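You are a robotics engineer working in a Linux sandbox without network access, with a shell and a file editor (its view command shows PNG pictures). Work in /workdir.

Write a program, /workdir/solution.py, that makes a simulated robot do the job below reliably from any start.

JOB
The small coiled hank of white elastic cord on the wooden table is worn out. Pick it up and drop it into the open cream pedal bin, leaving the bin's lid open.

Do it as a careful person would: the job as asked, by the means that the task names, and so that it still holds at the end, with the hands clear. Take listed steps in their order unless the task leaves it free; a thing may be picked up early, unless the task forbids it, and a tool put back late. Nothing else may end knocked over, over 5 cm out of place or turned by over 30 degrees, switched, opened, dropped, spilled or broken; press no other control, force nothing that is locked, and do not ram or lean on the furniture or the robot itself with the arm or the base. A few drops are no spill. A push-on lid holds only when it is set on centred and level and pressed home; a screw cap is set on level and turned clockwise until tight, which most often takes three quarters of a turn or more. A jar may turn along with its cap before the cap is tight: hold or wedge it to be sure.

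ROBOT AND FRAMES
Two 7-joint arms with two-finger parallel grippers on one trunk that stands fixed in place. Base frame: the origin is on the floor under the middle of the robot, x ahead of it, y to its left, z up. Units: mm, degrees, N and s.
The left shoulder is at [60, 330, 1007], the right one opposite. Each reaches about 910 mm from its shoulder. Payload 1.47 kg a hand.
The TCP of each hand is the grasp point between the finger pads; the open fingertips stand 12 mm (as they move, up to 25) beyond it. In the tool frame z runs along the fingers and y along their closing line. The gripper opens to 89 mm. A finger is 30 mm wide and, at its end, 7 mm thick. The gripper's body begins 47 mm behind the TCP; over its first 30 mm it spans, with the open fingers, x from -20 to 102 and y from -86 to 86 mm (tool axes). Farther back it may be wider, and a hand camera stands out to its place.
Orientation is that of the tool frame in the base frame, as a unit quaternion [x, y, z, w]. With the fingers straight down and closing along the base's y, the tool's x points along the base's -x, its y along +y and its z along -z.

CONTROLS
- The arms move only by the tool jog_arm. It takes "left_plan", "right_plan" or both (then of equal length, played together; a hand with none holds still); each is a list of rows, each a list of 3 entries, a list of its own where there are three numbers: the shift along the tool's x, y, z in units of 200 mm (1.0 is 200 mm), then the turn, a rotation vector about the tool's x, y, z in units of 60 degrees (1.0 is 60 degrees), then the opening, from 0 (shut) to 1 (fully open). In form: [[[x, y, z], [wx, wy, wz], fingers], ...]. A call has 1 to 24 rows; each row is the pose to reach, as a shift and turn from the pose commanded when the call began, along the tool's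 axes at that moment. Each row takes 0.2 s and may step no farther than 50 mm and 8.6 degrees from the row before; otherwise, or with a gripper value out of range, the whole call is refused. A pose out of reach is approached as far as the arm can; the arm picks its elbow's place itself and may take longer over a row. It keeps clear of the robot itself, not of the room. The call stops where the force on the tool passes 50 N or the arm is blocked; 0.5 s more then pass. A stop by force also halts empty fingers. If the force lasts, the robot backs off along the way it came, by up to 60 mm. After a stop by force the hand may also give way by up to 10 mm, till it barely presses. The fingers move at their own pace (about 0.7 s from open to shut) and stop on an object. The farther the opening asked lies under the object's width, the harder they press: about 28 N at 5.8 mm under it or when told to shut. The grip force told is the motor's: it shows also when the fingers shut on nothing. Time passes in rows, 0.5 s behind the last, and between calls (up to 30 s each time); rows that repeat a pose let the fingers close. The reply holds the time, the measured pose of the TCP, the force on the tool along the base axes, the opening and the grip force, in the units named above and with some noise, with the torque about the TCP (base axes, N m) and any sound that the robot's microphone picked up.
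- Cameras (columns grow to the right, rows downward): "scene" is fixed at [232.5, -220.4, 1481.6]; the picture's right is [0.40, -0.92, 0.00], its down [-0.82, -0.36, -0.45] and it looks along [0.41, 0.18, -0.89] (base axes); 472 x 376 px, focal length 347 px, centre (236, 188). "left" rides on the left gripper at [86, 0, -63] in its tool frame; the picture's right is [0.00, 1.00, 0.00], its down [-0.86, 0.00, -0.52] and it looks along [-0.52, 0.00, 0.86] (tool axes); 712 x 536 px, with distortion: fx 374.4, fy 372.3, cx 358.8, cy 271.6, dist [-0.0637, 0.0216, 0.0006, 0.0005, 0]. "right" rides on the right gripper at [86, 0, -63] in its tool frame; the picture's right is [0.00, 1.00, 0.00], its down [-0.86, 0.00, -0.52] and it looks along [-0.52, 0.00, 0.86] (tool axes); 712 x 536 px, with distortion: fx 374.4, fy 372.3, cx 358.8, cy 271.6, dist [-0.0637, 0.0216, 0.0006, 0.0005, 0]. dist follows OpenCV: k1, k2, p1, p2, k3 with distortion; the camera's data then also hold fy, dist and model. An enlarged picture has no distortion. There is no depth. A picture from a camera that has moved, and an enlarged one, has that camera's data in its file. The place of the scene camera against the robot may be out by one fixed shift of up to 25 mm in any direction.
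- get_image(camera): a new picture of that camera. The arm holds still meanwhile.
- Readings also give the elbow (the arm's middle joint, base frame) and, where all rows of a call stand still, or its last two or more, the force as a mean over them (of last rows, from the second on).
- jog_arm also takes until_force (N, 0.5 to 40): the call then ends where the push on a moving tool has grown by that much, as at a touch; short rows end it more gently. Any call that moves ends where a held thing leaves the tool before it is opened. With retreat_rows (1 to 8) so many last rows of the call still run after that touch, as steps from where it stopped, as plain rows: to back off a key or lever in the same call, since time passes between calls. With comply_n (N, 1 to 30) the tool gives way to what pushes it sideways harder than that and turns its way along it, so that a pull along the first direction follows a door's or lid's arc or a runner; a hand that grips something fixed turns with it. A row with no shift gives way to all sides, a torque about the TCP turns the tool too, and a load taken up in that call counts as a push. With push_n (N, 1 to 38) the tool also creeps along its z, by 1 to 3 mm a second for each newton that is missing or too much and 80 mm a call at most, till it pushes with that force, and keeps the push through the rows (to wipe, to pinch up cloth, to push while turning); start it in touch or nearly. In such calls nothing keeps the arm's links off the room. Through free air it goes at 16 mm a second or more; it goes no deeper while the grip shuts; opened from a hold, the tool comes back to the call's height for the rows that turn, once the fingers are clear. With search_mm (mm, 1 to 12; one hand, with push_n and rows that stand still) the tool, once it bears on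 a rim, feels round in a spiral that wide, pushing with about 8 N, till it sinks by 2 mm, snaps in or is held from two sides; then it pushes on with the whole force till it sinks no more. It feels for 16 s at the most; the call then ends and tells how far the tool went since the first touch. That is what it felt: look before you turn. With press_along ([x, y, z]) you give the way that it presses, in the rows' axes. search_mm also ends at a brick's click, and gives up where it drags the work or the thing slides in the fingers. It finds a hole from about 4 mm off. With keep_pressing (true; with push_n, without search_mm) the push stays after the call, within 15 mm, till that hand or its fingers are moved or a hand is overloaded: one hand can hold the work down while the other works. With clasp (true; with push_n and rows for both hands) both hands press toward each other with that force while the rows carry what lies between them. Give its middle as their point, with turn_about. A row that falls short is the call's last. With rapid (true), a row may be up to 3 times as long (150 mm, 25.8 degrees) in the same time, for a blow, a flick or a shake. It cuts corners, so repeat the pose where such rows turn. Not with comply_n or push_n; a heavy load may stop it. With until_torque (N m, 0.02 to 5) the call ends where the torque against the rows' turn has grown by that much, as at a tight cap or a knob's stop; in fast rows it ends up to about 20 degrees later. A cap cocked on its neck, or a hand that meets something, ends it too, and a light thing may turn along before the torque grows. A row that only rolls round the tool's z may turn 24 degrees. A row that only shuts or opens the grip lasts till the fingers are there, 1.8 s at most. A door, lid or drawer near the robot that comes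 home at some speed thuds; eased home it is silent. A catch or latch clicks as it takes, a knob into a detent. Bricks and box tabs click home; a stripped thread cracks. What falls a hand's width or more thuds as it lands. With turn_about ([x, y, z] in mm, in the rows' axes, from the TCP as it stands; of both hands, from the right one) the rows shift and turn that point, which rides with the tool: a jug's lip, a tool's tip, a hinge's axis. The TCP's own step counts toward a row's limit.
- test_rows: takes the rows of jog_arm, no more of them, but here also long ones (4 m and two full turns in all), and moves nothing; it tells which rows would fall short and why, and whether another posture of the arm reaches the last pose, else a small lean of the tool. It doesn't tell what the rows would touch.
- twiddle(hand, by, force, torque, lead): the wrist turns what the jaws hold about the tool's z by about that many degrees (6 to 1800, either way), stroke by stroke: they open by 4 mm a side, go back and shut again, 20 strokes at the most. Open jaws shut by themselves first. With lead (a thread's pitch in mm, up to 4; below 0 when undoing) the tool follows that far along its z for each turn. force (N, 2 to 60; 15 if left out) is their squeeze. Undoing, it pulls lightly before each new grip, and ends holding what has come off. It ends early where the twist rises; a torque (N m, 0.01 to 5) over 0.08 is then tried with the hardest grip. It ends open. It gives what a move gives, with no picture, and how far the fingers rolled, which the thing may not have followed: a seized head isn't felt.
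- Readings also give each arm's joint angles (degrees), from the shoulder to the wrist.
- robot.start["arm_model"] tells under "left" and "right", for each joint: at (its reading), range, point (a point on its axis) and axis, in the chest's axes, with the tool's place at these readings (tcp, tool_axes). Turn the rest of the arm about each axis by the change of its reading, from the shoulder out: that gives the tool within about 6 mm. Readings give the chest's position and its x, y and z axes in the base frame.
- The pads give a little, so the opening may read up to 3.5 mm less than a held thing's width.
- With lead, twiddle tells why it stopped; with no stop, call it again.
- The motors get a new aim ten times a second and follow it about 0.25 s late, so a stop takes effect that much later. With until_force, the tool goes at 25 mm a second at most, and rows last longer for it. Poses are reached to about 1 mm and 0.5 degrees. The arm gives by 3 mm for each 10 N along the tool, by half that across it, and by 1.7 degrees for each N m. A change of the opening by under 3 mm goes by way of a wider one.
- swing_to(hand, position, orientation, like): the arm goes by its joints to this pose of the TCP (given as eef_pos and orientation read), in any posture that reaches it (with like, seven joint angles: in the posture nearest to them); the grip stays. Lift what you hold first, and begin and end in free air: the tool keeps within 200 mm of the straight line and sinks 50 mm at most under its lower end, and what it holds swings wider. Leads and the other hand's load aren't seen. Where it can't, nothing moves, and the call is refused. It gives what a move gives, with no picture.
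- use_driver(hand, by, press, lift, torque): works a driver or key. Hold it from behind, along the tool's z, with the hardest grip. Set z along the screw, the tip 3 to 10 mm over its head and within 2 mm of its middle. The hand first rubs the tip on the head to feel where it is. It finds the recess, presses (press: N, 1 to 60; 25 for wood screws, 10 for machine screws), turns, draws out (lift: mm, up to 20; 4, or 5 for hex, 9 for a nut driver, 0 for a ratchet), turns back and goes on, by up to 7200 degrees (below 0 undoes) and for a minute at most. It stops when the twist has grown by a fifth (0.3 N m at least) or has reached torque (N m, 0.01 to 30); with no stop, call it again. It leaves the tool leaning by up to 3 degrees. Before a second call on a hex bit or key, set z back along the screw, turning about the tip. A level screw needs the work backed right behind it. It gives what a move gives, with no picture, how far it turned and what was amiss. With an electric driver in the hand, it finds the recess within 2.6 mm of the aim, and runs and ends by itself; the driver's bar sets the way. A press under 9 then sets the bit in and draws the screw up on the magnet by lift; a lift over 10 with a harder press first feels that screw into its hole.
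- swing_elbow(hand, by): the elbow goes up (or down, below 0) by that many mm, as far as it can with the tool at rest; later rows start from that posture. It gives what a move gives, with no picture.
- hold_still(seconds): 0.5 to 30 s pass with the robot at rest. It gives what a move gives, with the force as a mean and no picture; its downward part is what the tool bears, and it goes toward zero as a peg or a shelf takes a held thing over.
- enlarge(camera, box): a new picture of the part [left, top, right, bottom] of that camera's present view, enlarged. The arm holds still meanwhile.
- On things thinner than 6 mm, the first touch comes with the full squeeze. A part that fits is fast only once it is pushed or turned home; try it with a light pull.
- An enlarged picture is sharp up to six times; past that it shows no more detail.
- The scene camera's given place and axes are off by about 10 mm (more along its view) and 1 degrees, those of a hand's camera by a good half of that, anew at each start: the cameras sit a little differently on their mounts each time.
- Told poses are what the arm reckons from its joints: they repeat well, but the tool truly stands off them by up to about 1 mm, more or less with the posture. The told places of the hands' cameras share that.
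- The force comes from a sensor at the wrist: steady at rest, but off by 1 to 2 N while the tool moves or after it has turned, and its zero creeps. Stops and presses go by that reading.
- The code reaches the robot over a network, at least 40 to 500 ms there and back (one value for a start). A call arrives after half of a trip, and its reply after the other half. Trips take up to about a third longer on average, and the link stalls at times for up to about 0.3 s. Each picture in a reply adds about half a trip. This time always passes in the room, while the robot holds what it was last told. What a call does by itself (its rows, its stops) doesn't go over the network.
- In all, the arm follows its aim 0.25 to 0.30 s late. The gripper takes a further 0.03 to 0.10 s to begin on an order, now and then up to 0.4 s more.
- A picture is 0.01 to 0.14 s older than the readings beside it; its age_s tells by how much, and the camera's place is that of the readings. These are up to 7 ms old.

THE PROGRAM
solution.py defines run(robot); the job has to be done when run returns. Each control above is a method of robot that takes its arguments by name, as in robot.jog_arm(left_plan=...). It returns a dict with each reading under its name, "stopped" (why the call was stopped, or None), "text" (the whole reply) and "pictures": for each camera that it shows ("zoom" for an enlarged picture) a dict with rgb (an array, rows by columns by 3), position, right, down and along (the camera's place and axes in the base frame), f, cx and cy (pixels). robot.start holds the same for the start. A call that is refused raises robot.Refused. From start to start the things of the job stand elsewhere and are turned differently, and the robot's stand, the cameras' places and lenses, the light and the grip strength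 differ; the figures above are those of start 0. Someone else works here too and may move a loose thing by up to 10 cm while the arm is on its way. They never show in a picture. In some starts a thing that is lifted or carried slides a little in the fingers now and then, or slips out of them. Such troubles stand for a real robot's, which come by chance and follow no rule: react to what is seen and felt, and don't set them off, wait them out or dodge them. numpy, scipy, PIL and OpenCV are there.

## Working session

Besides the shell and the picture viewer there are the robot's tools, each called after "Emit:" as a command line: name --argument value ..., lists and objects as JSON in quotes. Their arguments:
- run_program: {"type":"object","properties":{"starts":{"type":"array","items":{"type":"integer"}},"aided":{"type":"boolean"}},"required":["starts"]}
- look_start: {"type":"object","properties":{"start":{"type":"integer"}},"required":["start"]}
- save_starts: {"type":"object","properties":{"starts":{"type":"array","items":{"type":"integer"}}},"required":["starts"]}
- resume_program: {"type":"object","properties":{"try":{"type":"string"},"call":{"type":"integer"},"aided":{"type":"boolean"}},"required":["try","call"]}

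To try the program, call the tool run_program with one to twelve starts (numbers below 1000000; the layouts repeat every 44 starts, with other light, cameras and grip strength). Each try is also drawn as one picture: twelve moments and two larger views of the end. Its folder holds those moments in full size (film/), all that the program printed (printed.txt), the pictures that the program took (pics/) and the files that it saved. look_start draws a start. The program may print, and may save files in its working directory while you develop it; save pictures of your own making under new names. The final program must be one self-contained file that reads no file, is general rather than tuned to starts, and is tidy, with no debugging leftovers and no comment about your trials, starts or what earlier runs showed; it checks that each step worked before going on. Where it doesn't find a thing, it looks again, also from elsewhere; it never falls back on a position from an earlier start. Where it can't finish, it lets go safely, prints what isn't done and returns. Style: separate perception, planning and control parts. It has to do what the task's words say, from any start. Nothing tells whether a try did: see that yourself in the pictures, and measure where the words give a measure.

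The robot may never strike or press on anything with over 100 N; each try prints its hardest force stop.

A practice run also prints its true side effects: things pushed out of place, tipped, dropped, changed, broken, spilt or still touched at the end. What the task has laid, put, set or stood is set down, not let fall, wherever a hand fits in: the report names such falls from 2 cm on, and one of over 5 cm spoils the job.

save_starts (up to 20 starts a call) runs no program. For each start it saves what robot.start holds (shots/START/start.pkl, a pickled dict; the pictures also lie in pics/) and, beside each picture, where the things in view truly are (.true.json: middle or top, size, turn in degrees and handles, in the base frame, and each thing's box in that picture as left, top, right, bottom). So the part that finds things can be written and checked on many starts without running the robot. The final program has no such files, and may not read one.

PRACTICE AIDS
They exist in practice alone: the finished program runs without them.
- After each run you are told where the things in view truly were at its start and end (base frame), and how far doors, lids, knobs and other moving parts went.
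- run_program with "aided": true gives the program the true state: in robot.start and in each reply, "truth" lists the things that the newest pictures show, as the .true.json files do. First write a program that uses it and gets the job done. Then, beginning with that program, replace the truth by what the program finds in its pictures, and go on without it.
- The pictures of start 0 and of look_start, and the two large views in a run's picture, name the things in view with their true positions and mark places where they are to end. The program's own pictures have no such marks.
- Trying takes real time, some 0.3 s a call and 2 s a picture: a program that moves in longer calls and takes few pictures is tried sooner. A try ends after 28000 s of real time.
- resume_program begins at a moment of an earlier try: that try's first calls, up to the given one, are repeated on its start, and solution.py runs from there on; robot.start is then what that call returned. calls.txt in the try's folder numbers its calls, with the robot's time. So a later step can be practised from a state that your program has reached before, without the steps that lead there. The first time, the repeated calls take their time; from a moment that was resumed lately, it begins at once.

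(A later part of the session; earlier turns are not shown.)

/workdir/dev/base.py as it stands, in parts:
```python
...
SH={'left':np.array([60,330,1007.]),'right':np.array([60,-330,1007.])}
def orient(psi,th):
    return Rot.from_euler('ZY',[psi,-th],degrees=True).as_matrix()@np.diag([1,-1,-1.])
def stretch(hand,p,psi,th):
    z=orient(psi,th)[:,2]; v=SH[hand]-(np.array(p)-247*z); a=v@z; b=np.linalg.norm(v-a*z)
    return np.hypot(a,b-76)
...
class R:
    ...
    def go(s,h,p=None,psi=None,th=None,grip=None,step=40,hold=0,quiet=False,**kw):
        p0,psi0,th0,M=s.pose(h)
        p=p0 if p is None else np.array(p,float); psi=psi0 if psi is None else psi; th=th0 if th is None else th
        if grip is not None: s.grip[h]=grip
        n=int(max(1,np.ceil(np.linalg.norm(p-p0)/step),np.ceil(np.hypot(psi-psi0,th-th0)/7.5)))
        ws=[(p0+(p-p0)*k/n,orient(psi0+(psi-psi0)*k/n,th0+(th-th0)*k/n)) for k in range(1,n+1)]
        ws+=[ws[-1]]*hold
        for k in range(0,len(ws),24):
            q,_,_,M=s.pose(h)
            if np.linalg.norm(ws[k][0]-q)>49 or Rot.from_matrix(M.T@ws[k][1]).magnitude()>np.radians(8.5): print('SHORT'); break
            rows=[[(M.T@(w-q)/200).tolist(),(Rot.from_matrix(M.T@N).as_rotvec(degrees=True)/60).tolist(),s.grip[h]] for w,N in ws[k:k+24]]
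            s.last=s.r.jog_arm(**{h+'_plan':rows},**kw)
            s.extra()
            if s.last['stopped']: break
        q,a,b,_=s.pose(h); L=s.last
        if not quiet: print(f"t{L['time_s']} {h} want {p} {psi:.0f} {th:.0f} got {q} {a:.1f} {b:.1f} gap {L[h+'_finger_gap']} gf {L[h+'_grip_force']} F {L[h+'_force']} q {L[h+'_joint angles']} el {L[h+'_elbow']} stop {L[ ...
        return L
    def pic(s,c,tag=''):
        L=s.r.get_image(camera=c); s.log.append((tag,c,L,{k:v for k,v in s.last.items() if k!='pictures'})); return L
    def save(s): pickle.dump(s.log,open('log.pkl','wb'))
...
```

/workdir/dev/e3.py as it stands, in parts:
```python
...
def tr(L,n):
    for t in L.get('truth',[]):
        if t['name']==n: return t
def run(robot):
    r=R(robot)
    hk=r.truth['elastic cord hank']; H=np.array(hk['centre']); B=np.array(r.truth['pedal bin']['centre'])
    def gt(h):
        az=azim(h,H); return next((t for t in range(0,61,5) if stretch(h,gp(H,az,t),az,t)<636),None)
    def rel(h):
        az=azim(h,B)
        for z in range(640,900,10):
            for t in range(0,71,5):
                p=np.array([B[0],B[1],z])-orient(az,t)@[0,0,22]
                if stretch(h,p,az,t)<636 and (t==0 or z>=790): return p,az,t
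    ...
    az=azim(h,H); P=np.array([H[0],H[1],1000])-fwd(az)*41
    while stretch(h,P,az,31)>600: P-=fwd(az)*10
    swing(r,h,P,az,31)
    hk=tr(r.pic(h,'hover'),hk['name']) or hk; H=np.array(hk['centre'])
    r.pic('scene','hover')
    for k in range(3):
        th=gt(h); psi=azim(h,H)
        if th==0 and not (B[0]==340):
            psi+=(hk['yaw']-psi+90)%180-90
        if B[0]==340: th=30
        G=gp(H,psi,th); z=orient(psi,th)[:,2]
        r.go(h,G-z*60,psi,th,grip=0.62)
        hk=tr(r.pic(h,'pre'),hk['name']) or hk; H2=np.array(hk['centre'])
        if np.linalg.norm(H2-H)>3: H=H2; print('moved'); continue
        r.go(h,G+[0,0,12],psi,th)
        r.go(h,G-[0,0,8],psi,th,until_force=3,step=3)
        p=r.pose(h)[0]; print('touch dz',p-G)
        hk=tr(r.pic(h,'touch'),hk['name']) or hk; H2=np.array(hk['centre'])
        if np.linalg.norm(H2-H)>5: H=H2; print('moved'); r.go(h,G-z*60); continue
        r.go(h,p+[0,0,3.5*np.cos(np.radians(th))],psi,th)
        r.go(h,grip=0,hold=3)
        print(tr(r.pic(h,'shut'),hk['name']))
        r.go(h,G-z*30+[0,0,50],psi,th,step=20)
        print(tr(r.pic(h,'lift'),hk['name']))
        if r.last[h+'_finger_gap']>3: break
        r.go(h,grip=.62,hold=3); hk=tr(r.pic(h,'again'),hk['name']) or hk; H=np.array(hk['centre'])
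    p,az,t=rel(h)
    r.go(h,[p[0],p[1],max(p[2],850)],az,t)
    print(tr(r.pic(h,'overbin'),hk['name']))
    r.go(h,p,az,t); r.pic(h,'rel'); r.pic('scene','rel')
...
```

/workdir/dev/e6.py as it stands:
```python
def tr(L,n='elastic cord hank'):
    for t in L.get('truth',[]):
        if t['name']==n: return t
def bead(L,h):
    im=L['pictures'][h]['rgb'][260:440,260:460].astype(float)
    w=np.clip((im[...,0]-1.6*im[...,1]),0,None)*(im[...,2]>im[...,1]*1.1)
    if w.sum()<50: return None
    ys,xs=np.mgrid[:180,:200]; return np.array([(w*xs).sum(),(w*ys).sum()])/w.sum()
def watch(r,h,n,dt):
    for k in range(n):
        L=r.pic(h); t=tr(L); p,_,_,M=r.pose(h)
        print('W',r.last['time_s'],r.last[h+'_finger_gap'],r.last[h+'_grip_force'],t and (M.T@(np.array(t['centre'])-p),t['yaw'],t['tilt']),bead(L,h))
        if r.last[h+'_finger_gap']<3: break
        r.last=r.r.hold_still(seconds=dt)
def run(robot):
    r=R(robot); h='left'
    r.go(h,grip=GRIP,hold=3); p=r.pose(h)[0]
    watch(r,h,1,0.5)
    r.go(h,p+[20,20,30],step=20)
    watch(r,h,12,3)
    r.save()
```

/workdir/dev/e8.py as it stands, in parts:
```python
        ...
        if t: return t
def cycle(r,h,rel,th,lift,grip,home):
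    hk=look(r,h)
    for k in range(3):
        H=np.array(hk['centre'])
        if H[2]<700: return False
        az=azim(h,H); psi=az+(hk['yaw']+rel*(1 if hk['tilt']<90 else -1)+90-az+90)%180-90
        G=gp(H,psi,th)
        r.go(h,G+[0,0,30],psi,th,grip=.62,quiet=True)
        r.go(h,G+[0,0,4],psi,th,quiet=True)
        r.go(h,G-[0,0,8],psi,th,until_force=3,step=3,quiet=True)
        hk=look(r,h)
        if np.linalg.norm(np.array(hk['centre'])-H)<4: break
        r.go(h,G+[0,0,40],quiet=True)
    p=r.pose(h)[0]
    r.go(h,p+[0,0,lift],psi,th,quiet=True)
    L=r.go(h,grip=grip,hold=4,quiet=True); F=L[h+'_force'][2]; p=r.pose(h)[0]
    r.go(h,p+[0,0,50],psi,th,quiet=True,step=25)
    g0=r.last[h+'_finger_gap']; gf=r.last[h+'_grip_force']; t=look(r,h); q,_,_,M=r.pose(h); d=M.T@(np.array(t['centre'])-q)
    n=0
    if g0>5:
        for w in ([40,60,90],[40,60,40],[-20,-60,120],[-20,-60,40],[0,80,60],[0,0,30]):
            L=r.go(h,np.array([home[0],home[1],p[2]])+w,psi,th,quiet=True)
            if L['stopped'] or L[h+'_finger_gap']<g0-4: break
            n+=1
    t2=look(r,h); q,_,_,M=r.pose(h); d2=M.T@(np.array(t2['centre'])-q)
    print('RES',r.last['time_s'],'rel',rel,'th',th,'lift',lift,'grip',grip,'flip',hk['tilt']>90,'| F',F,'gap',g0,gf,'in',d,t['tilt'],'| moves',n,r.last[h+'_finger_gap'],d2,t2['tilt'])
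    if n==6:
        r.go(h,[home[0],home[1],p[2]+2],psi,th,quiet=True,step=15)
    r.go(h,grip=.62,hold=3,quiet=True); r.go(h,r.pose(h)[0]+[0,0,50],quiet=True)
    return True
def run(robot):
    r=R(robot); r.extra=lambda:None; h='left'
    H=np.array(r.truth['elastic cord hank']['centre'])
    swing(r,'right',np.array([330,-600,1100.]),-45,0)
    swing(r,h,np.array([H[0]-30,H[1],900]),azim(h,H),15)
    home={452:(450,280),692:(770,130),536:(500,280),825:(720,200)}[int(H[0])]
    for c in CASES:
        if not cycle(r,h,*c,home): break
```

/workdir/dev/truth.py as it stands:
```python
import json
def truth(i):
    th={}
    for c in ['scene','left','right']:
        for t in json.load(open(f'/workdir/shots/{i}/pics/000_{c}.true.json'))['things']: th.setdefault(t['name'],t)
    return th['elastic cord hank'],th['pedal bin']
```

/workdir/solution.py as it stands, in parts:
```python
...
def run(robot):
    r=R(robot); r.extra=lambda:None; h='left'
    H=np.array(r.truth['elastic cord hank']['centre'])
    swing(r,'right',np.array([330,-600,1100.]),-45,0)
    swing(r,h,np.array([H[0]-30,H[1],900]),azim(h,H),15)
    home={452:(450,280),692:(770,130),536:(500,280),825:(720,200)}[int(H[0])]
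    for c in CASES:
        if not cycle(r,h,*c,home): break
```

Emit:
run_program --starts '[15]' --aided true

```text
start 15: the program ran to its end; ended at 233 s after 182 calls; force stops 0; side effects: none; picture: runs/017_start15/film.png
truly, at the start (base frame, mm): elastic cord hank middle [452.0, 266.0, 753.0], turned 1.0 degrees; pedal bin middle [531.0, -401.0, 172.0], turned 128.0 degrees; cotton square middle [675.0, 34.0, 763.0], its own corners [[571.0, 136.0, 764.0], [569.0, -58.0, 763.0], [767.0, -61.0, 763.0], [768.0, 133.0, 763.0]], 100% lying open; wool pressing mat middle [680.0, 38.0, 756.0], turned -90.0 degrees; stiff felt square middle [715.0, 225.0, 751.0], turned -96.0 degrees; die press lever middle [756.0, 330.0, 881.0], turned to -0.0 degrees (shut 0.0, open 36.0); stiff felt square middle [783.0, 225.0, 751.0], turned -87.0 degrees
truly, at the end (base frame, mm): elastic cord hank middle [447.0, 282.0, 752.0], turned 122.0 degrees; pedal bin middle [531.0, -401.0, 172.0], turned 128.0 degrees; stiff felt square middle [715.0, 225.0, 751.0], turned -96.0 degrees; cotton square middle [675.0, 34.0, 763.0], its own corners [[571.0, 136.0, 764.0], [569.0, -58.0, 763.0], [767.0, -61.0, 763.0], [768.0, 133.0, 763.0]], 100% lying open; wool pressing mat middle [680.0, 38.0, 756.0], turned -90.0 degrees
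truly, parts that move: die press lever turns from 0 (shut) to 36 (open) degrees: -0 at the start, -0 to -0 on the way, -0 at the end
swing 3.6 right [ 330. -600. 1100.] [329.9, -600.2, 1100.2] [-43.2, -18.4, -1.5, 113.7, -0.5, 84.6, 0.5] [27.9, -302.0, 1301.9]
swing 7.1 left [422. 266. 900.] [421.5, 266.1, 899.3] [-27.1, -30.1, 39.2, 155.9, 31.4, 37.0, -21.9] [-25.0, 248.9, 1281.0]
RES 19.4 rel -48 th 0 lift 2 grip 0.19 flip False | F 2.8 gap 18.7 2.5 in [-1.4 -0.2 20.7] 7 | moves 1 16.8 [-26.  -44.3 112.2] 167
RES 40.9 rel 62 th 0 lift 2 grip 0.27 flip True | F 3.6 gap 25.9 3.5 in [-0.8 -0.5 22.5] 167 | moves 6 25.2 [-1.8 -1.  22.8] 167
RES 63.8 rel 92 th 0 lift 2 grip 0.24 flip True | F 5.4 gap 23.5 5.4 in [-0.9 -0.3 22.2] 166 | moves 6 23.5 [-0.3 -0.1 22.1] 165
RES 87.0 rel -48 th 0 lift 2 grip 0.19 flip True | F 5.2 gap 16.8 0.1 in [-2.6  1.3 47.5] 167 | moves 6 16.8 [ 0.2  0.7 53.3] 167
RES 102.7 rel -48 th 0 lift 3.5 grip 0.19 flip True | F 0.7 gap 18.5 3.0 in [ 0.1 -0.3 23.3] 167 | moves 1 16.8 [-57.2  18.6 113.3] 170
RES 124.3 rel 62 th 0 lift 3.5 grip 0.27 flip True | F -0.2 gap 25.2 1.6 in [ 1.4  0.7 20.3] 161 | moves 6 25.2 [ 0.5  0.4 20.7] 161
RES 148.9 rel -48 th 10 lift 3.5 grip 0.18 flip True | F -0.1 gap 16.3 1.4 in [-4.7  0.5 24.8] 168 | moves 6 16.3 [-4.8  0.5 24.7] 168
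RES 176.1 rel 62 th 10 lift 3.5 grip 0.27 flip True | F -0.2 gap 25.7 3.8 in [-5.   0.  24.2] 170 | moves 6 25.7 [-4.5  0.7 24.5] 170
RES 203.3 rel -48 th 10 lift 2 grip 0.18 flip True | F 3.6 gap 16.3 0.0 in [-13.4   1.   72.5] 167 | moves 6 16.3 [-8.5  0.3 54.9] 167
RES 228.5 rel 62 th 10 lift 2 grip 0.27 flip True | F 3.4 gap 25.2 3.3 in [-6.7 -0.1 24. ] 170 | moves 6 25.2 [-7.4 -0.1 23.6] 170
```

```bash
cd /workdir; python3 - <<'E'
s=open('dev/e8.py').read()
e6=open('dev/e6.py').read(); b=e6[e6.index('def bead'):e6.index('def watch')]
s=s.replace("def cycle(",b+"def cycle(")
s=s.replace("    r.go(h,p+[0,0,50],psi,th,quiet=True,step=25)\n","    b0=bead(r.pic(h,'shut'),h); print('  shut',r.last[h+'_finger_gap'],b0)\n    r.go(h,p+[0,0,50],psi,th,quiet=True,step=25)\n")
s=s.replace("[0,80,60],[0,0,30]):","[0,80,60],[0,0,30])*2:")
s=s.replace("            n+=1\n","            n+=1; b=bead(r.pic(h,'mv'),h); print('    ',L['time_s'],L[h+'_finger_gap'],None if b is None or b0 is None else b-b0)\n")
s=s.replace("if n==6","if n==12")
s+="    r.save()\n"
open('dev/e9.py','w').write(s)
E
(cat dev/base.py; echo "CASES=[(62,0,2,0),(20,0,2,0),(92,0,2,0),(-48,0,2,0)]"; cat dev/e9.py) > solution.py
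```

```text
(no output)
```

Emit:
run_program --starts '[15]' --aided true

```text
start 15: the program ran to its end; ended at 92 s after 86 calls; force stops 1, the hardest at 50 N; side effects: none; picture: runs/018_start15/film.png
truly, at the start (base frame, mm): elastic cord hank middle [452.0, 266.0, 753.0], turned 1.0 degrees; pedal bin middle [531.0, -401.0, 172.0], turned 128.0 degrees; cotton square middle [675.0, 34.0, 763.0], its own corners [[571.0, 136.0, 764.0], [569.0, -58.0, 763.0], [767.0, -61.0, 763.0], [768.0, 133.0, 763.0]], 100% lying open; wool pressing mat middle [680.0, 38.0, 756.0], turned -90.0 degrees; stiff felt square middle [715.0, 225.0, 751.0], turned -96.0 degrees; die press lever middle [756.0, 330.0, 881.0], turned to -0.0 degrees (shut 0.0, open 36.0); stiff felt square middle [783.0, 225.0, 751.0], turned -87.0 degrees
truly, at the end (base frame, mm): elastic cord hank middle [560.0, 177.0, 752.0], turned 2.0 degrees; pedal bin middle [531.0, -401.0, 172.0], turned 128.0 degrees; stiff felt square middle [715.0, 225.0, 751.0], turned -96.0 degrees; cotton square middle [679.0, 38.0, 763.0], its own corners [[577.0, 142.0, 764.0], [571.0, -51.0, 763.0], [768.0, -60.0, 763.0], [775.0, 134.0, 763.0]], 100% lying open; wool pressing mat middle [684.0, 42.0, 756.0], turned -92.0 degrees
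truly, parts that move: die press lever turns from 0 (shut) to 36 (open) degrees: -0 at the start, -0 to -0 on the way, -0 at the end
swing 3.6 right [ 330. -600. 1100.] [329.8, -600.4, 1100.0] [-43.4, -18.5, -1.4, 113.9, -0.4, 84.4, 0.5] [27.9, -301.0, 1300.9]
swing 7.1 left [422. 266. 900.] [421.3, 266.6, 899.4] [-27.0, -30.2, 39.1, 155.9, 31.2, 36.9, -22.0] [-25.0, 249.9, 1281.0]
  shut 25.9 [ 82.9 108. ]
     18.7 25.7 [-0.2 -0.9]
     20.2 25.7 [-0.2 -0.9]
     23.0 25.7 [-0.2 -0.7]
     25.3 25.7 [-0.2 -0.9]
     27.2 25.7 [-0.3 -0.7]
     29.0 25.7 [-0.3 -0.7]
     30.9 25.7 [-0.3 -0.7]
     32.4 25.7 [-0.1 -1.2]
     34.4 25.7 [-0.3 -0.9]
     36.1 25.7 [-0.2 -1.1]
     38.1 25.7 [-0.4 -0.9]
     39.8 23.5 [ -1.5 -55.6]
RES 39.8 rel 62 th 0 lift 2 grip 0 flip False | F 3.1 gap 25.7 27.8 in [-0.7  0.7 22.2] 1 | moves 12 23.5 [-1.1 -1.3 52.4] 0
  shut 31.2 [ 89.6 106.7]
     56.5 31.2 [-0.1 -0.6]
     58.0 31.2 [-0.2 -0.5]
     59.9 31.2 [-0.1 -0.4]
RES 61.7 rel 20 th 0 lift 2 grip 0 flip False | F 2.9 gap 31.2 28.2 in [ 1.5  0.1 21.7] 0 | moves 3 0.0 [  77.9 -112.1   68.1] 167
  shut 0.0 None
RES 75.5 rel 92 th 0 lift 2 grip 0 flip True | F 0.0 gap 0.0 23.2 in [ 1.9  0.6 83. ] 167 | moves 0 0.0 [ 1.9  0.6 83. ] 167
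  shut 0.0 None
RES 88.2 rel -48 th 0 lift 2 grip 0 flip True | F 4.6 gap 0.0 22.4 in [ 1.2 -0.2 81.2] 167 | moves 0 0.0 [ 1.2 -0.2 81.2] 167
```

```bash
cd /workdir; python3 - <<'E'
s=open('dev/e8.py').read()
s=s.replace("([40,60,90],[40,60,40],[-20,-60,120],[-20,-60,40],[0,80,60],[0,0,30])","([0,30,110],[-20,30,40],[-20,-30,120],[0,0,40])*3")
s=s.replace("if n==6","if n==12")
s=s.replace("home={452:(450,280),692:(770,130),536:(500,280),825:(720,200)}[int(H[0])]","home=H[:2]-[20,0]")
s=s.replace("        if H[2]<700: return False\n","        if H[2]<700 or H[2]>756 or stretch(h,H+[0,0,22],0,th)>645: return False\n")
s=s.replace("r.go(h,G+[0,0,4],psi,th,quiet=True)","r.go(h,G+[0,0,16],psi,th,quiet=True)")
s=s.replace("    if n==12","    if n==12")
open('dev/e10.py','w').write(s)
E
(cat dev/base.py; echo "CASES=[(62,0,2,0),(-48,0,2,0),(62,0,2,0),(-48,0,2,0)]"; cat dev/e10.py) > solution.py
```

```text
(no output)
```

Emit:
run_program --starts '[3,11,26,21,8,20,6,67]' --aided true

```text
start 3: the program ran to its end; ended at 94 s after 79 calls; force stops 0; side effects: none; picture: runs/019_start3/film.png
truly, at the start (base frame, mm): elastic cord hank middle [464.0, 632.0, 753.0], turned -26.0 degrees; pedal bin middle [581.0, -58.0, 172.0], turned 77.0 degrees; die press lever middle [584.0, 768.0, 881.0], turned to -0.0 degrees (shut 0.0, open 36.0)
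truly, at the end (base frame, mm): elastic cord hank middle [394.0, 733.0, 753.0], turned 96.0 degrees; pedal bin middle [581.0, -58.0, 172.0], turned 77.0 degrees; die press lever middle [584.0, 768.0, 881.0], turned to -0.0 degrees (shut 0.0, open 36.0); tailor's chalk middle [338.0, 808.0, 753.0], turned -25.0 degrees; stiff felt square middle [629.0, 665.0, 751.0], turned -51.0 degrees; stiff felt square middle [677.0, 713.0, 751.0], turned -42.0 degrees; stiff felt square middle [725.0, 761.0, 751.0], turned -33.0 degrees; felt offcut middle [337.0, 985.0, 756.0], its own corners [[294.0, 989.0, 756.0], [349.0, 941.0, 755.0], [382.0, 977.0, 757.0], [323.0, 1020.0, 757.0]], 100% lying open; felt offcut middle [323.0, 980.0, 758.0], its own corners [[289.0, 992.0, 757.0], [332.0, 946.0, 757.0], [361.0, 972.0, 758.0], [316.0, 1012.0, 758.0]], 100% lying open; wool pressing mat middle [737.0, 508.0, 756.0], turned -45.0 degrees; cotton square middle [736.0, 502.0, 763.0], its own corners [[590.0, 500.0, 764.0], [726.0, 362.0, 763.0], [868.0, 499.0, 763.0], [732.0, 637.0, 763.0]], 100% lying open; felt offcut middle [318.0, 995.0, 754.0], its own corners [[267.0, 992.0, 753.0], [336.0, 920.0, 753.0], [390.0, 970.0, 755.0], [289.0, 1070.0, 755.0]], 100% lying open; felt offcut middle [327.0, 1002.0, 753.0], its own corners [[218.0, 1013.0, 751.0], [360.0, 907.0, 751.0], [432.0, 1001.0, 754.0], [283.0, 1094.0, 753.0]], 100% lying open
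truly, parts that move: die press lever turns from 0 (shut) to 36 (open) degrees: -0 at the start, -0 to 19.3 on the way, -0 at the end
swing 3.5 right [ 330. -600. 1100.] [329.4, -599.9, 1100.3] [-42.6, -18.5, -2.1, 113.8, -0.4, 84.6, 0.6] [27.0, -302.1, 1300.8]
swing 7.2 left [434. 632. 900.] [434.2, 632.3, 899.5] [-37.8, -1.6, -1.2, 135.7, 0.7, 30.9, -2.6] [94.0, 357.9, 1301.1]
RES 23.5 rel 62 th 0 lift 2 grip 0 flip False | F 2.6 gap 26.0 27.6 in [ 1.1 -0.7 20.7] 3 | moves 4 0.0 [-32.2  11.8 113.1] 0
RES 41.8 rel -48 th 0 lift 2 grip 0 flip False | F 2.2 gap 18.9 27.8 in [-0.7 -0.  20. ] 9 | moves 3 6.4 [ 3.7  1.3 15.3] 84
RES 66.8 rel 62 th 0 lift 2 grip 0 flip True | F 2.5 gap 25.3 27.7 in [-0.6 -0.1 19.7] 163 | moves 9 0.0 [-38.  -51.6  76. ] 167
RES 91.1 rel -48 th 0 lift 2 grip 0 flip True | F 2.4 gap 18.4 27.8 in [ 0.5  0.  23.3] 167 | moves 9 0.0 [-61.3 -51.5  74.7] 0

start 11: the program ran to its end; ended at 129 s after 107 calls; force stops 0; side effects: none; picture: runs/019_start11/film.png
truly, at the start (base frame, mm): elastic cord hank middle [600.0, 325.0, 753.0], turned 13.0 degrees; pedal bin middle [514.0, -362.0, 172.0], turned 134.0 degrees
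truly, at the end (base frame, mm): elastic cord hank middle [578.0, 324.0, 753.0], turned -24.0 degrees; pedal bin middle [514.0, -362.0, 172.0], turned 134.0 degrees; cotton square middle [925.0, 84.0, 763.0], its own corners [[821.0, 185.0, 764.0], [819.0, -8.0, 763.0], [1017.0, -11.0, 763.0], [1018.0, 182.0, 763.0]], 100% lying open; wool pressing mat middle [930.0, 88.0, 756.0], turned -90.0 degrees
swing 3.9 right [ 330. -600. 1100.] [329.6, -600.1, 1100.0] [-43.3, -18.5, -1.4, 113.8, -0.4, 84.5, 0.5] [28.0, -301.1, 1302.1]
swing 7.7 left [570. 325. 900.] [569.9, 324.9, 899.4] [3.4, 3.5, -2.8, 129.6, 0.0, 32.0, 0.2] [129.9, 327.7, 1295.9]
RES 37.4 rel 62 th 0 lift 2 grip 0 flip False | F 2.5 gap 25.2 28.0 in [-0.5 -0.  18.8] 11 | moves 12 25.2 [-0.5  0.3 19.4] 11
RES 65.5 rel -48 th 0 lift 2 grip 0 flip False | F 1.7 gap 18.8 28.1 in [-0.8 -0.2 20.6] 13 | moves 12 18.8 [-2.  -1.4 20.7] 13
RES 94.9 rel 62 th 0 lift 2 grip 0 flip False | F 2.4 gap 25.2 28.1 in [-0.8  0.3 19.8] 8 | moves 12 25.2 [-0.3  0.1 19.5] 8
RES 125.3 rel -48 th 0 lift 2 grip 0 flip False | F 2.9 gap 17.6 27.9 in [-2.5 -1.2 19.9] 11 | moves 12 17.6 [-3.1 -1.3 20.7] 11

start 26: the program ran to its end; ended at 68 s after 52 calls; force stops 0; side effects: none; picture: runs/019_start26/film.png
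truly, at the start (base frame, mm): elastic cord hank middle [597.0, 297.0, 753.0], turned -68.0 degrees; pedal bin middle [562.0, -303.0, 172.0], turned -84.0 degrees; sponge middle [1008.0, -220.0, 816.0]; cotton square middle [775.0, 134.0, 763.0], its own corners [[671.0, 235.0, 764.0], [669.0, 42.0, 763.0], [867.0, 39.0, 763.0], [868.0, 232.0, 763.0]], 100% lying open; wool pressing mat middle [780.0, 138.0, 756.0], turned -90.0 degrees
truly, at the end (base frame, mm): elastic cord hank middle [657.0, 262.0, 760.0], turned 175.0 degrees; pedal bin middle [562.0, -303.0, 172.0], turned -84.0 degrees; stiff felt square middle [815.0, 325.0, 751.0], turned -96.0 degrees; cotton square middle [775.0, 134.0, 763.0], its own corners [[671.0, 235.0, 764.0], [669.0, 42.0, 763.0], [867.0, 39.0, 763.0], [868.0, 232.0, 763.0]], 100% lying open; wool pressing mat middle [780.0, 138.0, 756.0], turned -90.0 degrees; die press lever middle [856.0, 430.0, 881.0], turned to -0.0 degrees (shut 0.0, open 36.0); stiff felt square middle [883.0, 325.0, 751.0], turned -87.0 degrees; stiff felt square middle [951.0, 325.0, 751.0], turned -78.0 degrees
truly, parts that move: die press lever turns from 0 (shut) to 36 (open) degrees: -0 at the start, -0 to -0 on the way, -0 at the end
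swing 3.9 right [ 330. -600. 1100.] [330.1, -600.2, 1100.3] [-43.6, -18.4, -1.1, 113.7, -0.4, 84.6, 0.6] [27.9, -300.9, 1301.9]
swing 7.9 left [567. 297. 900.] [567.5, 297.4, 899.7] [1.9, 3.2, 1.8, 130.1, -0.1, 31.7, 0.2] [127.9, 325.9, 1297.1]
RES 22.1 rel 62 th 0 lift 2 grip 0 flip False | F 2.6 gap 25.1 27.8 in [ 1.2 -1.  19.9] 10 | moves 1 0.0 [  1.1 -14.7  62.7] 0
RES 41.0 rel -48 th 0 lift 2 grip 0 flip False | F 2.7 gap 6.5 26.8 in [ 0.3  1.1 15.2] 80 | moves 2 0.0 [-140.9   10.9  134.3] 43
RES 64.9 rel 62 th 0 lift 2 grip 0 flip False | F 2.7 gap 25.5 27.8 in [ 0.6 -0.4 19.9] 10 | moves 7 0.0 [85.5  6.6 55.5] 130

start 21: the program ran to its end; ended at 59 s after 43 calls; force stops 0; side effects: none; picture: runs/019_start21/film.png
truly, at the start (base frame, mm): elastic cord hank middle [737.0, 348.0, 753.0], turned -48.0 degrees; pedal bin middle [433.0, -171.0, 172.0], turned -109.0 degrees
truly, at the end (base frame, mm): elastic cord hank middle [788.0, 377.0, 752.0], turned 84.0 degrees; pedal bin middle [433.0, -171.0, 172.0], turned -109.0 degrees; die press lever middle [1006.0, 380.0, 881.0], turned to -0.0 degrees (shut 0.0, open 36.0); tailor's chalk middle [861.0, 582.0, 753.0], turned -70.0 degrees; stiff felt square middle [965.0, 275.0, 751.0], turned -96.0 degrees; stiff felt square middle [1033.0, 275.0, 751.0], turned -87.0 degrees; cotton square middle [925.0, 84.0, 763.0], its own corners [[821.0, 185.0, 764.0], [819.0, -8.0, 763.0], [1017.0, -11.0, 763.0], [1018.0, 182.0, 763.0]], 100% lying open; wool pressing mat middle [930.0, 88.0, 756.0], turned -90.0 degrees
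truly, parts that move: die press lever turns from 0 (shut) to 36 (open) degrees: -0 at the start, -0 to -0 on the way, -0 at the end
swing 3.6 right [ 330. -600. 1100.] [329.7, -600.1, 1099.7] [-43.7, -18.6, -1.0, 114.0, -0.4, 84.4, 0.5] [27.9, -300.9, 1301.0]
swing 7.2 left [707. 348. 900.] [706.8, 347.4, 899.9] [9.0, 28.0, -12.4, 95.9, 8.5, 42.0, -5.2] [241.8, 313.0, 1241.9]
RES 34.0 rel 62 th 0 lift 2 grip 0 flip False | F 1.2 gap 25.5 27.6 in [-0.9  0.4 19.6] 4 | moves 5 0.0 [  1.7 -23.9  62.2] 0
RES 56.2 rel -48 th 0 lift 2 grip 0 flip False | F 2.6 gap 17.9 28.3 in [-0.4  0.3 20.5] 6 | moves 4 0.0 [ 23.8  64.8 128.8] 171

start 8: the program ran to its end; ended at 163 s after 102 calls; force stops 0; side effects: none; picture: runs/019_start8/film.png
truly, at the start (base frame, mm): elastic cord hank middle [735.0, 210.0, 753.0], turned -162.0 degrees; pedal bin middle [682.0, -163.0, 172.0], turned -65.0 degrees
truly, at the end (base frame, mm): elastic cord hank middle [717.0, 209.0, 753.0], turned -176.0 degrees; pedal bin middle [682.0, -163.0, 172.0], turned -65.0 degrees; cotton square middle [926.0, -100.0, 763.0], its own corners [[924.0, 46.0, 764.0], [786.0, -90.0, 763.0], [923.0, -231.0, 763.0], [1061.0, -96.0, 763.0]], 100% lying open; wool pressing mat middle [932.0, -100.0, 756.0], turned -135.0 degrees
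truly, parts that move: pedal bin lid turns from 0 (shut) to 94 (open) degrees: 94 at the start, 94 to 94 on the way, 94 at the end
swing 3.8 right [ 330. -600. 1100.] [330.0, -599.8, 1099.9] [-43.4, -18.4, -1.4, 113.7, -0.4, 84.6, 0.4] [28.0, -301.9, 1302.0]
swing 7.6 left [705. 210. 900.] [704.6, 209.8, 900.4] [10.3, 29.0, 0.4, 93.4, -0.8, 42.6, 1.1] [245.2, 296.0, 1238.0]
RES 42.8 rel 62 th 0 lift 2 grip 0 flip False | F 1.7 gap 25.5 27.5 in [ 0.3 -0.1 20.5] 8 | moves 12 25.5 [-0.4 -0.3 20.5] 9
RES 80.1 rel -48 th 0 lift 2 grip 0 flip False | F 2.1 gap 18.4 28.2 in [-0.   0.8 21.2] 0 | moves 12 18.4 [ 0.5  0.5 21.3] 0
RES 119.8 rel 62 th 0 lift 2 grip 0 flip False | F 2.7 gap 22.3 28.4 in [-0.4 -0.3 16.8] 32 | moves 12 22.1 [-0.6  0.1 16.6] 33
RES 157.3 rel -48 th 0 lift 2 grip 0 flip False | F 3.6 gap 16.8 27.9 in [ 0.6  1.1 20.5] 16 | moves 12 16.8 [ 0.9 -0.1 21.3] 16

start 20: the program ran to its end; ended at 45 s after 33 calls; force stops 0; side effects: elastic hank on the floor; picture: runs/019_start20/film.png
truly, at the start (base frame, mm): elastic cord hank middle [735.0, 221.0, 753.0], turned -144.0 degrees; pedal bin middle [501.0, -143.0, 172.0], turned 117.0 degrees; sponge middle [875.0, -479.0, 816.0]
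truly, at the end (base frame, mm): elastic cord hank middle [159.0, 1094.0, 2.0], turned 53.0 degrees; pedal bin middle [501.0, -143.0, 172.0], turned 117.0 degrees; cotton square middle [961.0, -64.0, 763.0], its own corners [[959.0, 81.0, 764.0], [822.0, -54.0, 763.0], [958.0, -196.0, 763.0], [1097.0, -60.0, 763.0]], 100% lying open; wool pressing mat middle [967.0, -65.0, 756.0], turned -135.0 degrees
swing 3.8 right [ 330. -600. 1100.] [329.4, -599.9, 1099.3] [-44.1, -18.5, -0.8, 114.0, -0.3, 84.5, 0.5] [27.9, -300.2, 1301.2]
swing 7.6 left [705. 221. 900.] [704.9, 220.8, 899.9] [9.8, 28.7, -0.3, 94.0, 0.3, 42.4, 0.0] [244.1, 298.1, 1238.7]
RES 40.7 rel 62 th 0 lift 2 grip 0 flip False | F 2.6 gap 22.8 26.2 in [ 1.3 -0.2 19.3] 28 | moves 12 22.8 [ 1.6 -0.2 18.8] 29

start 6: the program ran to its end; ended at 175 s after 107 calls; force stops 0; side effects: none; picture: runs/019_start6/film.png
truly, at the start (base frame, mm): elastic cord hank middle [718.0, 149.0, 753.0], turned -60.0 degrees; pedal bin middle [619.0, -290.0, 172.0], turned -144.0 degrees; sponge middle [840.0, -515.0, 816.0]; cotton square middle [926.0, -100.0, 763.0], its own corners [[924.0, 46.0, 764.0], [786.0, -90.0, 763.0], [923.0, -231.0, 763.0], [1061.0, -96.0, 763.0]], 100% lying open; wool pressing mat middle [932.0, -100.0, 756.0], turned -135.0 degrees
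truly, at the end (base frame, mm): elastic cord hank middle [697.0, 149.0, 753.0], turned -81.0 degrees; pedal bin middle [619.0, -290.0, 172.0], turned -144.0 degrees; cotton square middle [926.0, -100.0, 763.0], its own corners [[924.0, 46.0, 764.0], [786.0, -90.0, 763.0], [923.0, -231.0, 763.0], [1061.0, -96.0, 763.0]], 100% lying open; wool pressing mat middle [932.0, -100.0, 756.0], turned -135.0 degrees; stiff felt square middle [1089.0, 7.0, 751.0], turned -141.0 degrees
swing 3.9 right [ 330. -600. 1100.] [329.7, -599.8, 1099.8] [-43.8, -18.7, -0.9, 114.1, -0.3, 84.3, 0.1] [28.0, -300.1, 1301.2]
swing 7.9 left [688. 149. 900.] [688.3, 148.5, 900.3] [14.9, 28.7, 1.5, 94.0, -1.4, 42.4, 1.5] [240.0, 281.1, 1238.9]
RES 50.0 rel 62 th 0 lift 2 grip 0 flip False | F 2.3 gap 25.3 24.7 in [ 0.6 -0.5 20.1] 4 | moves 12 24.8 [ 0.3  0.6 19.4] 3
RES 90.2 rel -48 th 0 lift 2 grip 0 flip False | F 1.1 gap 6.4 24.5 in [ 0.6  0.2 16. ] 79 | moves 12 6.4 [ 0.2  1.2 16. ] 81
RES 130.7 rel 62 th 0 lift 2 grip 0 flip False | F 2.4 gap 25.3 25.0 in [ 1.7 -0.  22.3] 2 | moves 12 25.3 [ 1.1  0.1 22.2] 2
RES 169.3 rel -48 th 0 lift 2 grip 0 flip False | F 2.4 gap 18.4 24.9 in [-1.2 -0.1 21.4] 1 | moves 12 18.4 [-1.6 -0.3 20.8] 1

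start 67: the program ran to its end; ended at 115 s after 102 calls; force stops 0; side effects: none; picture: runs/019_start67/film.png
truly, at the start (base frame, mm): elastic cord hank middle [536.0, 265.0, 753.0], turned -23.0 degrees; pedal bin middle [630.0, -326.0, 172.0], turned -176.0 degrees; die press lever middle [806.0, 280.0, 881.0], turned to -0.0 degrees (shut 0.0, open 36.0); cotton square middle [725.0, -16.0, 763.0], its own corners [[621.0, 85.0, 764.0], [619.0, -108.0, 763.0], [816.0, -111.0, 763.0], [818.0, 83.0, 763.0]], 100% lying open; stiff felt square middle [765.0, 175.0, 751.0], turned -96.0 degrees; wool pressing mat middle [730.0, -12.0, 756.0], turned -90.0 degrees
truly, at the end (base frame, mm): elastic cord hank middle [511.0, 273.0, 753.0], turned -32.0 degrees; pedal bin middle [630.0, -326.0, 172.0], turned -176.0 degrees; tailor's chalk middle [661.0, 482.0, 753.0], turned -70.0 degrees; stiff felt square middle [765.0, 175.0, 751.0], turned -96.0 degrees; die press lever middle [806.0, 280.0, 881.0], turned to -0.0 degrees (shut 0.0, open 36.0); stiff felt square middle [833.0, 175.0, 751.0], turned -87.0 degrees; cotton square middle [725.0, -16.0, 763.0], its own corners [[621.0, 85.0, 764.0], [619.0, -108.0, 763.0], [816.0, -111.0, 763.0], [818.0, 83.0, 763.0]], 100% lying open; wool pressing mat middle [730.0, -12.0, 756.0], turned -90.0 degrees; stiff felt square middle [901.0, 175.0, 751.0], turned -78.0 degrees; felt offcut middle [772.0, 614.0, 758.0], its own corners [[756.0, 646.0, 757.0], [754.0, 584.0, 757.0], [793.0, 582.0, 758.0], [789.0, 642.0, 758.0]], 100% lying open; felt offcut middle [785.0, 607.0, 756.0], its own corners [[758.0, 640.0, 756.0], [762.0, 568.0, 755.0], [812.0, 570.0, 757.0], [800.0, 643.0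, 757.0]], 100% lying open
truly, parts that move: die press lever turns from 0 (shut) to 36 (open) degrees: -0 at the start, -0 to -0 on the way, -0 at the end
swing 3.8 right [ 330. -600. 1100.] [329.9, -599.9, 1100.4] [-43.6, -18.5, -1.2, 113.9, -0.2, 84.5, 0.4] [27.9, -300.9, 1301.0]
swing 7.6 left [506. 265. 900.] [506.0, 265.1, 900.0] [13.8, -7.3, -5.5, 141.9, -1.9, 30.3, 1.9] [75.9, 330.9, 1304.1]
RES 30.2 rel 62 th 0 lift 2 grip 0 flip False | F 3.4 gap 25.6 28.3 in [ 0.1  0.6 20.2] 3 | moves 12 25.6 [-0.9  0.4 20.4] 3
RES 57.4 rel -48 th 0 lift 2 grip 0 flip False | F 2.7 gap 18.4 28.1 in [-2.1 -0.4 21. ] 3 | moves 12 18.4 [-2.7 -0.  22. ] 3
RES 84.3 rel 62 th 0 lift 2 grip 0 flip False | F 2.8 gap 25.2 27.7 in [-0.1  0.4 21.6] 1 | moves 12 25.2 [-0.6  0.2 21.6] 1
RES 111.1 rel -48 th 0 lift 2 grip 0 flip False | F 2.0 gap 6.4 27.2 in [ 0.1  1.1 13.5] 79 | moves 12 6.4 [-0.9  0.6 13.6] 79
```

```bash
cd /workdir
python3 - <<'E'
s=open('dev/e3.py').read()
s=s.replace("(hk['yaw']-psi+90)%180-90","(hk['yaw']+152-psi+90)%180-90").replace("3.5*np.cos","2*np.cos")
s=s.replace("        for z in range(640,900,10):","        for z in range(790,900,10):")
s=s.replace("    r=R(robot)\n","    r=R(robot); r.extra=lambda:None\n")
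s=s.replace("    r.save()","    r.save(); print('hand',h,'release',p,t)")
s=s.replace("print(tr(","(tr(")
open('dev/e11.py','w').write(s)
b=open('dev/base.py').read().replace("if not quiet: print(f\"t","if not quiet and VERB: print(f\"t").replace("def orient","VERB=True\ndef orient")
open('dev/base.py','w').write(b)
E
(cat dev/base.py; echo VERB=False; cat dev/e11.py) > solution.py
```

```text
(no output)
```

Emit:
run_program --starts '[2,8,11,23,6]' --aided true

```text
start 2: the program ran to its end; ended at 43 s after 44 calls; force stops 0; side effects: none; picture: runs/020_start2/film.png
truly, at the start (base frame, mm): elastic cord hank middle [627.0, -39.0, 753.0], turned -151.0 degrees; pedal bin middle [407.0, -91.0, 172.0], turned 49.0 degrees
truly, at the end (base frame, mm): elastic cord hank middle [693.0, -28.0, 753.0], turned -161.0 degrees; pedal bin middle [407.0, -91.0, 172.0], turned 49.0 degrees; pedal bin lid middle [296.0, 7.0, 474.0], turned to 94.0 degrees (shut 0.0, open 94.0)
truly, parts that move: pedal bin lid turns from 0 (shut) to 94 (open) degrees: 94 at the start, 94 to 94 on the way, 94 at the end
swing 3.7 right [ 330. -600. 1100.] [330.2, -600.8, 1100.7] [-43.8, -18.3, -1.2, 113.6, -0.1, 84.6, 0.2] [29.1, -301.0, 1302.1]
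swing 7.6 left [ 592.6  -16.6 1000. ] [592.8, -16.4, 999.3] [15.7, 12.2, 18.2, 109.5, -7.8, 28.2, 5.1] [162.0, 284.0, 1282.9]
touch dz [-0.  -0.5 -2.8]
moved
touch dz [0.5 0.6 6.4]
touch dz [0.6 0.3 6.4]
hand left release [407. -91. 812.] 0

start 8: the program ran to its end; ended at 36 s after 24 calls; force stops 0; side effects: none; picture: runs/020_start8/film.png
truly, at the start (base frame, mm): elastic cord hank middle [735.0, 210.0, 753.0], turned -162.0 degrees; pedal bin middle [682.0, -163.0, 172.0], turned -65.0 degrees
truly, at the end (base frame, mm): elastic cord hank middle [581.0, -178.0, 26.0], turned 85.0 degrees; pedal bin middle [682.0, -163.0, 172.0], turned -65.0 degrees; cotton square middle [926.0, -100.0, 763.0], its own corners [[924.0, 46.0, 764.0], [786.0, -90.0, 763.0], [923.0, -231.0, 763.0], [1061.0, -96.0, 763.0]], 100% lying open; wool pressing mat middle [932.0, -100.0, 756.0], turned -135.0 degrees; pedal bin lid middle [816.0, -100.0, 474.0], turned to 94.0 degrees (shut 0.0, open 94.0)
truly, parts that move: pedal bin lid turns from 0 (shut) to 94 (open) degrees: 94 at the start, 94 to 94 on the way, 94 at the end
swing 3.8 right [ 330. -600. 1100.] [330.0, -600.3, 1099.9] [-43.0, -18.3, -1.7, 113.6, -0.5, 84.7, 0.4] [28.0, -301.9, 1302.0]
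swing 7.8 left [ 694.6  217.2 1000. ] [694.7, 216.7, 1000.4] [31.7, 14.3, -23.0, 107.2, 11.0, 28.9, -7.5] [172.2, 285.0, 1279.0]
touch dz [-0.2  0.4 -3. ]
hand left release [ 676.1 -158.3  810.7] 20

start 11: the program ran to its end; ended at 27 s after 24 calls; force stops 0; side effects: none; picture: runs/020_start11/film.png
truly, at the start (base frame, mm): elastic cord hank middle [600.0, 325.0, 753.0], turned 13.0 degrees; pedal bin middle [514.0, -362.0, 172.0], turned 134.0 degrees
truly, at the end (base frame, mm): elastic cord hank middle [426.0, -313.0, 26.0], turned -42.0 degrees; pedal bin middle [514.0, -362.0, 172.0], turned 134.0 degrees; pedal bin lid middle [407.0, -465.0, 474.0], turned to 94.0 degrees (shut 0.0, open 94.0)
truly, parts that move: pedal bin lid turns from 0 (shut) to 94 (open) degrees: 94 at the start, 94 to 94 on the way, 94 at the end
swing 3.9 right [ 330. -600. 1100.] [330.0, -599.9, 1100.1] [-43.2, -18.3, -1.5, 113.7, -0.4, 84.7, 0.6] [28.0, -302.1, 1302.1]
swing 7.8 left [ 559.   325.4 1000. ] [559.5, 325.3, 999.8] [3.3, -13.7, -2.8, 138.4, -1.9, 24.3, 1.3] [41.9, 333.7, 1303.9]
touch dz [ 0.3  0.1 -2.6]
hand left release [ 508.  -352.8  809.1] 30

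start 23: the program ran to its end; ended at 36 s after 24 calls; force stops 0; side effects: elastic hank was dropped, not set down; picture: runs/020_start23/film.png
truly, at the start (base frame, mm): elastic cord hank middle [536.0, 265.0, 753.0], turned -23.0 degrees; pedal bin middle [630.0, -326.0, 172.0], turned -176.0 degrees; cotton square middle [725.0, -16.0, 763.0], its own corners [[621.0, 85.0, 764.0], [619.0, -108.0, 763.0], [816.0, -111.0, 763.0], [818.0, 83.0, 763.0]], 100% lying open; wool pressing mat middle [730.0, -12.0, 756.0], turned -90.0 degrees; die press lever middle [806.0, 280.0, 881.0], turned to -0.0 degrees (shut 0.0, open 36.0); stiff felt square middle [765.0, 175.0, 751.0], turned -96.0 degrees; sponge middle [958.0, -370.0, 816.0]
truly, at the end (base frame, mm): elastic cord hank middle [600.0, -379.0, 26.0], turned 126.0 degrees; pedal bin middle [630.0, -326.0, 172.0], turned -176.0 degrees; cotton square middle [725.0, -16.0, 763.0], its own corners [[621.0, 85.0, 764.0], [619.0, -108.0, 763.0], [816.0, -111.0, 763.0], [818.0, 83.0, 763.0]], 100% lying open; wool pressing mat middle [730.0, -12.0, 756.0], turned -90.0 degrees; sponge middle [958.0, -370.0, 816.0]; pedal bin lid middle [642.0, -474.0, 474.0], turned to 94.0 degrees (shut 0.0, open 94.0)
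truly, parts that move: die press lever turns from 0 (shut) to 36 (open) degrees: -0 at the start, -0 to -0 on the way, -0 at the end; pedal bin lid turns from 0 (shut) to 94 (open) degrees: 94 at the start, 94 to 94 on the way, 94 at the end
swing 3.9 left [ 330.  600. 1100.] [329.2, 600.1, 1099.9] [-43.2, -18.6, -1.6, 114.0, -0.3, 84.4, 0.2] [27.1, 300.8, 1300.9]
swing 7.9 right [ 510.4  233.  1000. ] [510.2, 233.3, 999.9] [38.4, 29.0, 16.3, 85.8, -12.8, 35.4, 7.9] [197.1, -203.0, 1239.0]
touch dz [ 0.3  0.6 -2.3]
hand right release [ 630. -326.  812.] 0

start 6: the program ran to its end; ended at 38 s after 24 calls; force stops 0; side effects: elastic hank was dropped, not set down; picture: runs/020_start6/film.png
truly, at the start (base frame, mm): elastic cord hank middle [718.0, 149.0, 753.0], turned -60.0 degrees; pedal bin middle [619.0, -290.0, 172.0], turned -144.0 degrees; sponge middle [840.0, -515.0, 816.0]; cotton square middle [926.0, -100.0, 763.0], its own corners [[924.0, 46.0, 764.0], [786.0, -90.0, 763.0], [923.0, -231.0, 763.0], [1061.0, -96.0, 763.0]], 100% lying open; wool pressing mat middle [932.0, -100.0, 756.0], turned -135.0 degrees
truly, at the end (base frame, mm): elastic cord hank middle [616.0, -273.0, 27.0], turned -82.0 degrees; pedal bin middle [619.0, -290.0, 172.0], turned -144.0 degrees; sponge middle [840.0, -515.0, 816.0]; cotton square middle [926.0, -100.0, 763.0], its own corners [[924.0, 46.0, 764.0], [786.0, -90.0, 763.0], [923.0, -231.0, 763.0], [1061.0, -96.0, 763.0]], 100% lying open; wool pressing mat middle [932.0, -100.0, 756.0], turned -135.0 degrees; pedal bin lid middle [706.0, -410.0, 474.0], turned to 94.0 degrees (shut 0.0, open 94.0)
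truly, parts that move: pedal bin lid turns from 0 (shut) to 94 (open) degrees: 94 at the start, 94 to 94 on the way, 94 at the end; left craft cupboard door turns from 0 (shut) to 108 (open) degrees: 0 at the start, 0 to 0 on the way, 0 at the end
swing 3.9 right [ 330. -600. 1100.] [329.7, -599.8, 1099.8] [-43.8, -18.7, -0.9, 114.1, -0.3, 84.3, 0.1] [28.0, -300.1, 1301.2]
swing 7.8 left [ 678.5  159.9 1000. ] [678.6, 159.6, 1000.1] [-7.6, 13.9, 24.4, 107.9, -10.9, 28.8, 7.5] [179.0, 324.1, 1279.9]
touch dz [-0.1  0.6 -3.1]
hand left release [ 611.6 -281.8  809.1] 30
```

```bash
cd /workdir; sed -n 12,18p runs/020_start23/calls.txt; cat > dev/e5.py <<'E'
VERB=False
def run(robot):
    r=R(robot); h='right'; r.grip[h]=0
    r.go(h,[630,-326,ZREL],0,0,hold=1)
    r.go(h,grip=.62,hold=3)
    r.go(h,[630,-326,850],0,0)
E
(cat dev/base.py; echo ZREL=660; cat dev/e5.py) > solution.py
```

```text
12 19.2 s get_image
13 21.1 s jog_arm
14 21.5 s get_image
15 25.6 s jog_arm
16 25.9 s get_image
17 28.1 s jog_arm
18 28.4 s get_image
```

Emit:
resume_program --try "runs/020_start23" --call 15

```text
start 23: the program ran to its end; ended at 32 s after 3 calls; force stops 0; side effects: none; picture: runs/021_start23/film.png
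truly, at the start (base frame, mm): elastic cord hank middle [536.0, 265.0, 753.0], turned -23.0 degrees; pedal bin middle [630.0, -326.0, 172.0], turned -176.0 degrees; cotton square middle [725.0, -16.0, 763.0], its own corners [[621.0, 85.0, 764.0], [619.0, -108.0, 763.0], [816.0, -111.0, 763.0], [818.0, 83.0, 763.0]], 100% lying open; wool pressing mat middle [730.0, -12.0, 756.0], turned -90.0 degrees; die press lever middle [806.0, 280.0, 881.0], turned to -0.0 degrees (shut 0.0, open 36.0); stiff felt square middle [765.0, 175.0, 751.0], turned -96.0 degrees; sponge middle [958.0, -370.0, 816.0]
truly, at the end (base frame, mm): elastic cord hank middle [585.0, -405.0, 26.0], turned 161.0 degrees; pedal bin middle [630.0, -326.0, 172.0], turned -176.0 degrees; sponge middle [958.0, -370.0, 816.0]; cotton square middle [725.0, -16.0, 763.0], its own corners [[621.0, 85.0, 764.0], [619.0, -108.0, 763.0], [816.0, -111.0, 763.0], [818.0, 83.0, 763.0]], 100% lying open; wool pressing mat middle [730.0, -12.0, 756.0], turned -90.0 degrees; pedal bin lid middle [642.0, -474.0, 474.0], turned to 94.0 degrees (shut 0.0, open 94.0)
truly, parts that move: die press lever turns from 0 (shut) to 36 (open) degrees: -0 at the start, -0 to -0 on the way, -0 at the end; pedal bin lid turns from 0 (shut) to 94 (open) degrees: 94 at the start, 94 to 94 on the way, 94 at the end; left craft cupboard door turns from 0 (shut) to 108 (open) degrees: 0 at the start, 0 to 0 on the way, 0 at the end
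   >> heard: thud
```

```bash
cd /workdir; (cat dev/base.py; echo ZREL=400; cat dev/e5.py) > solution.py
```

```text
(no output)
```

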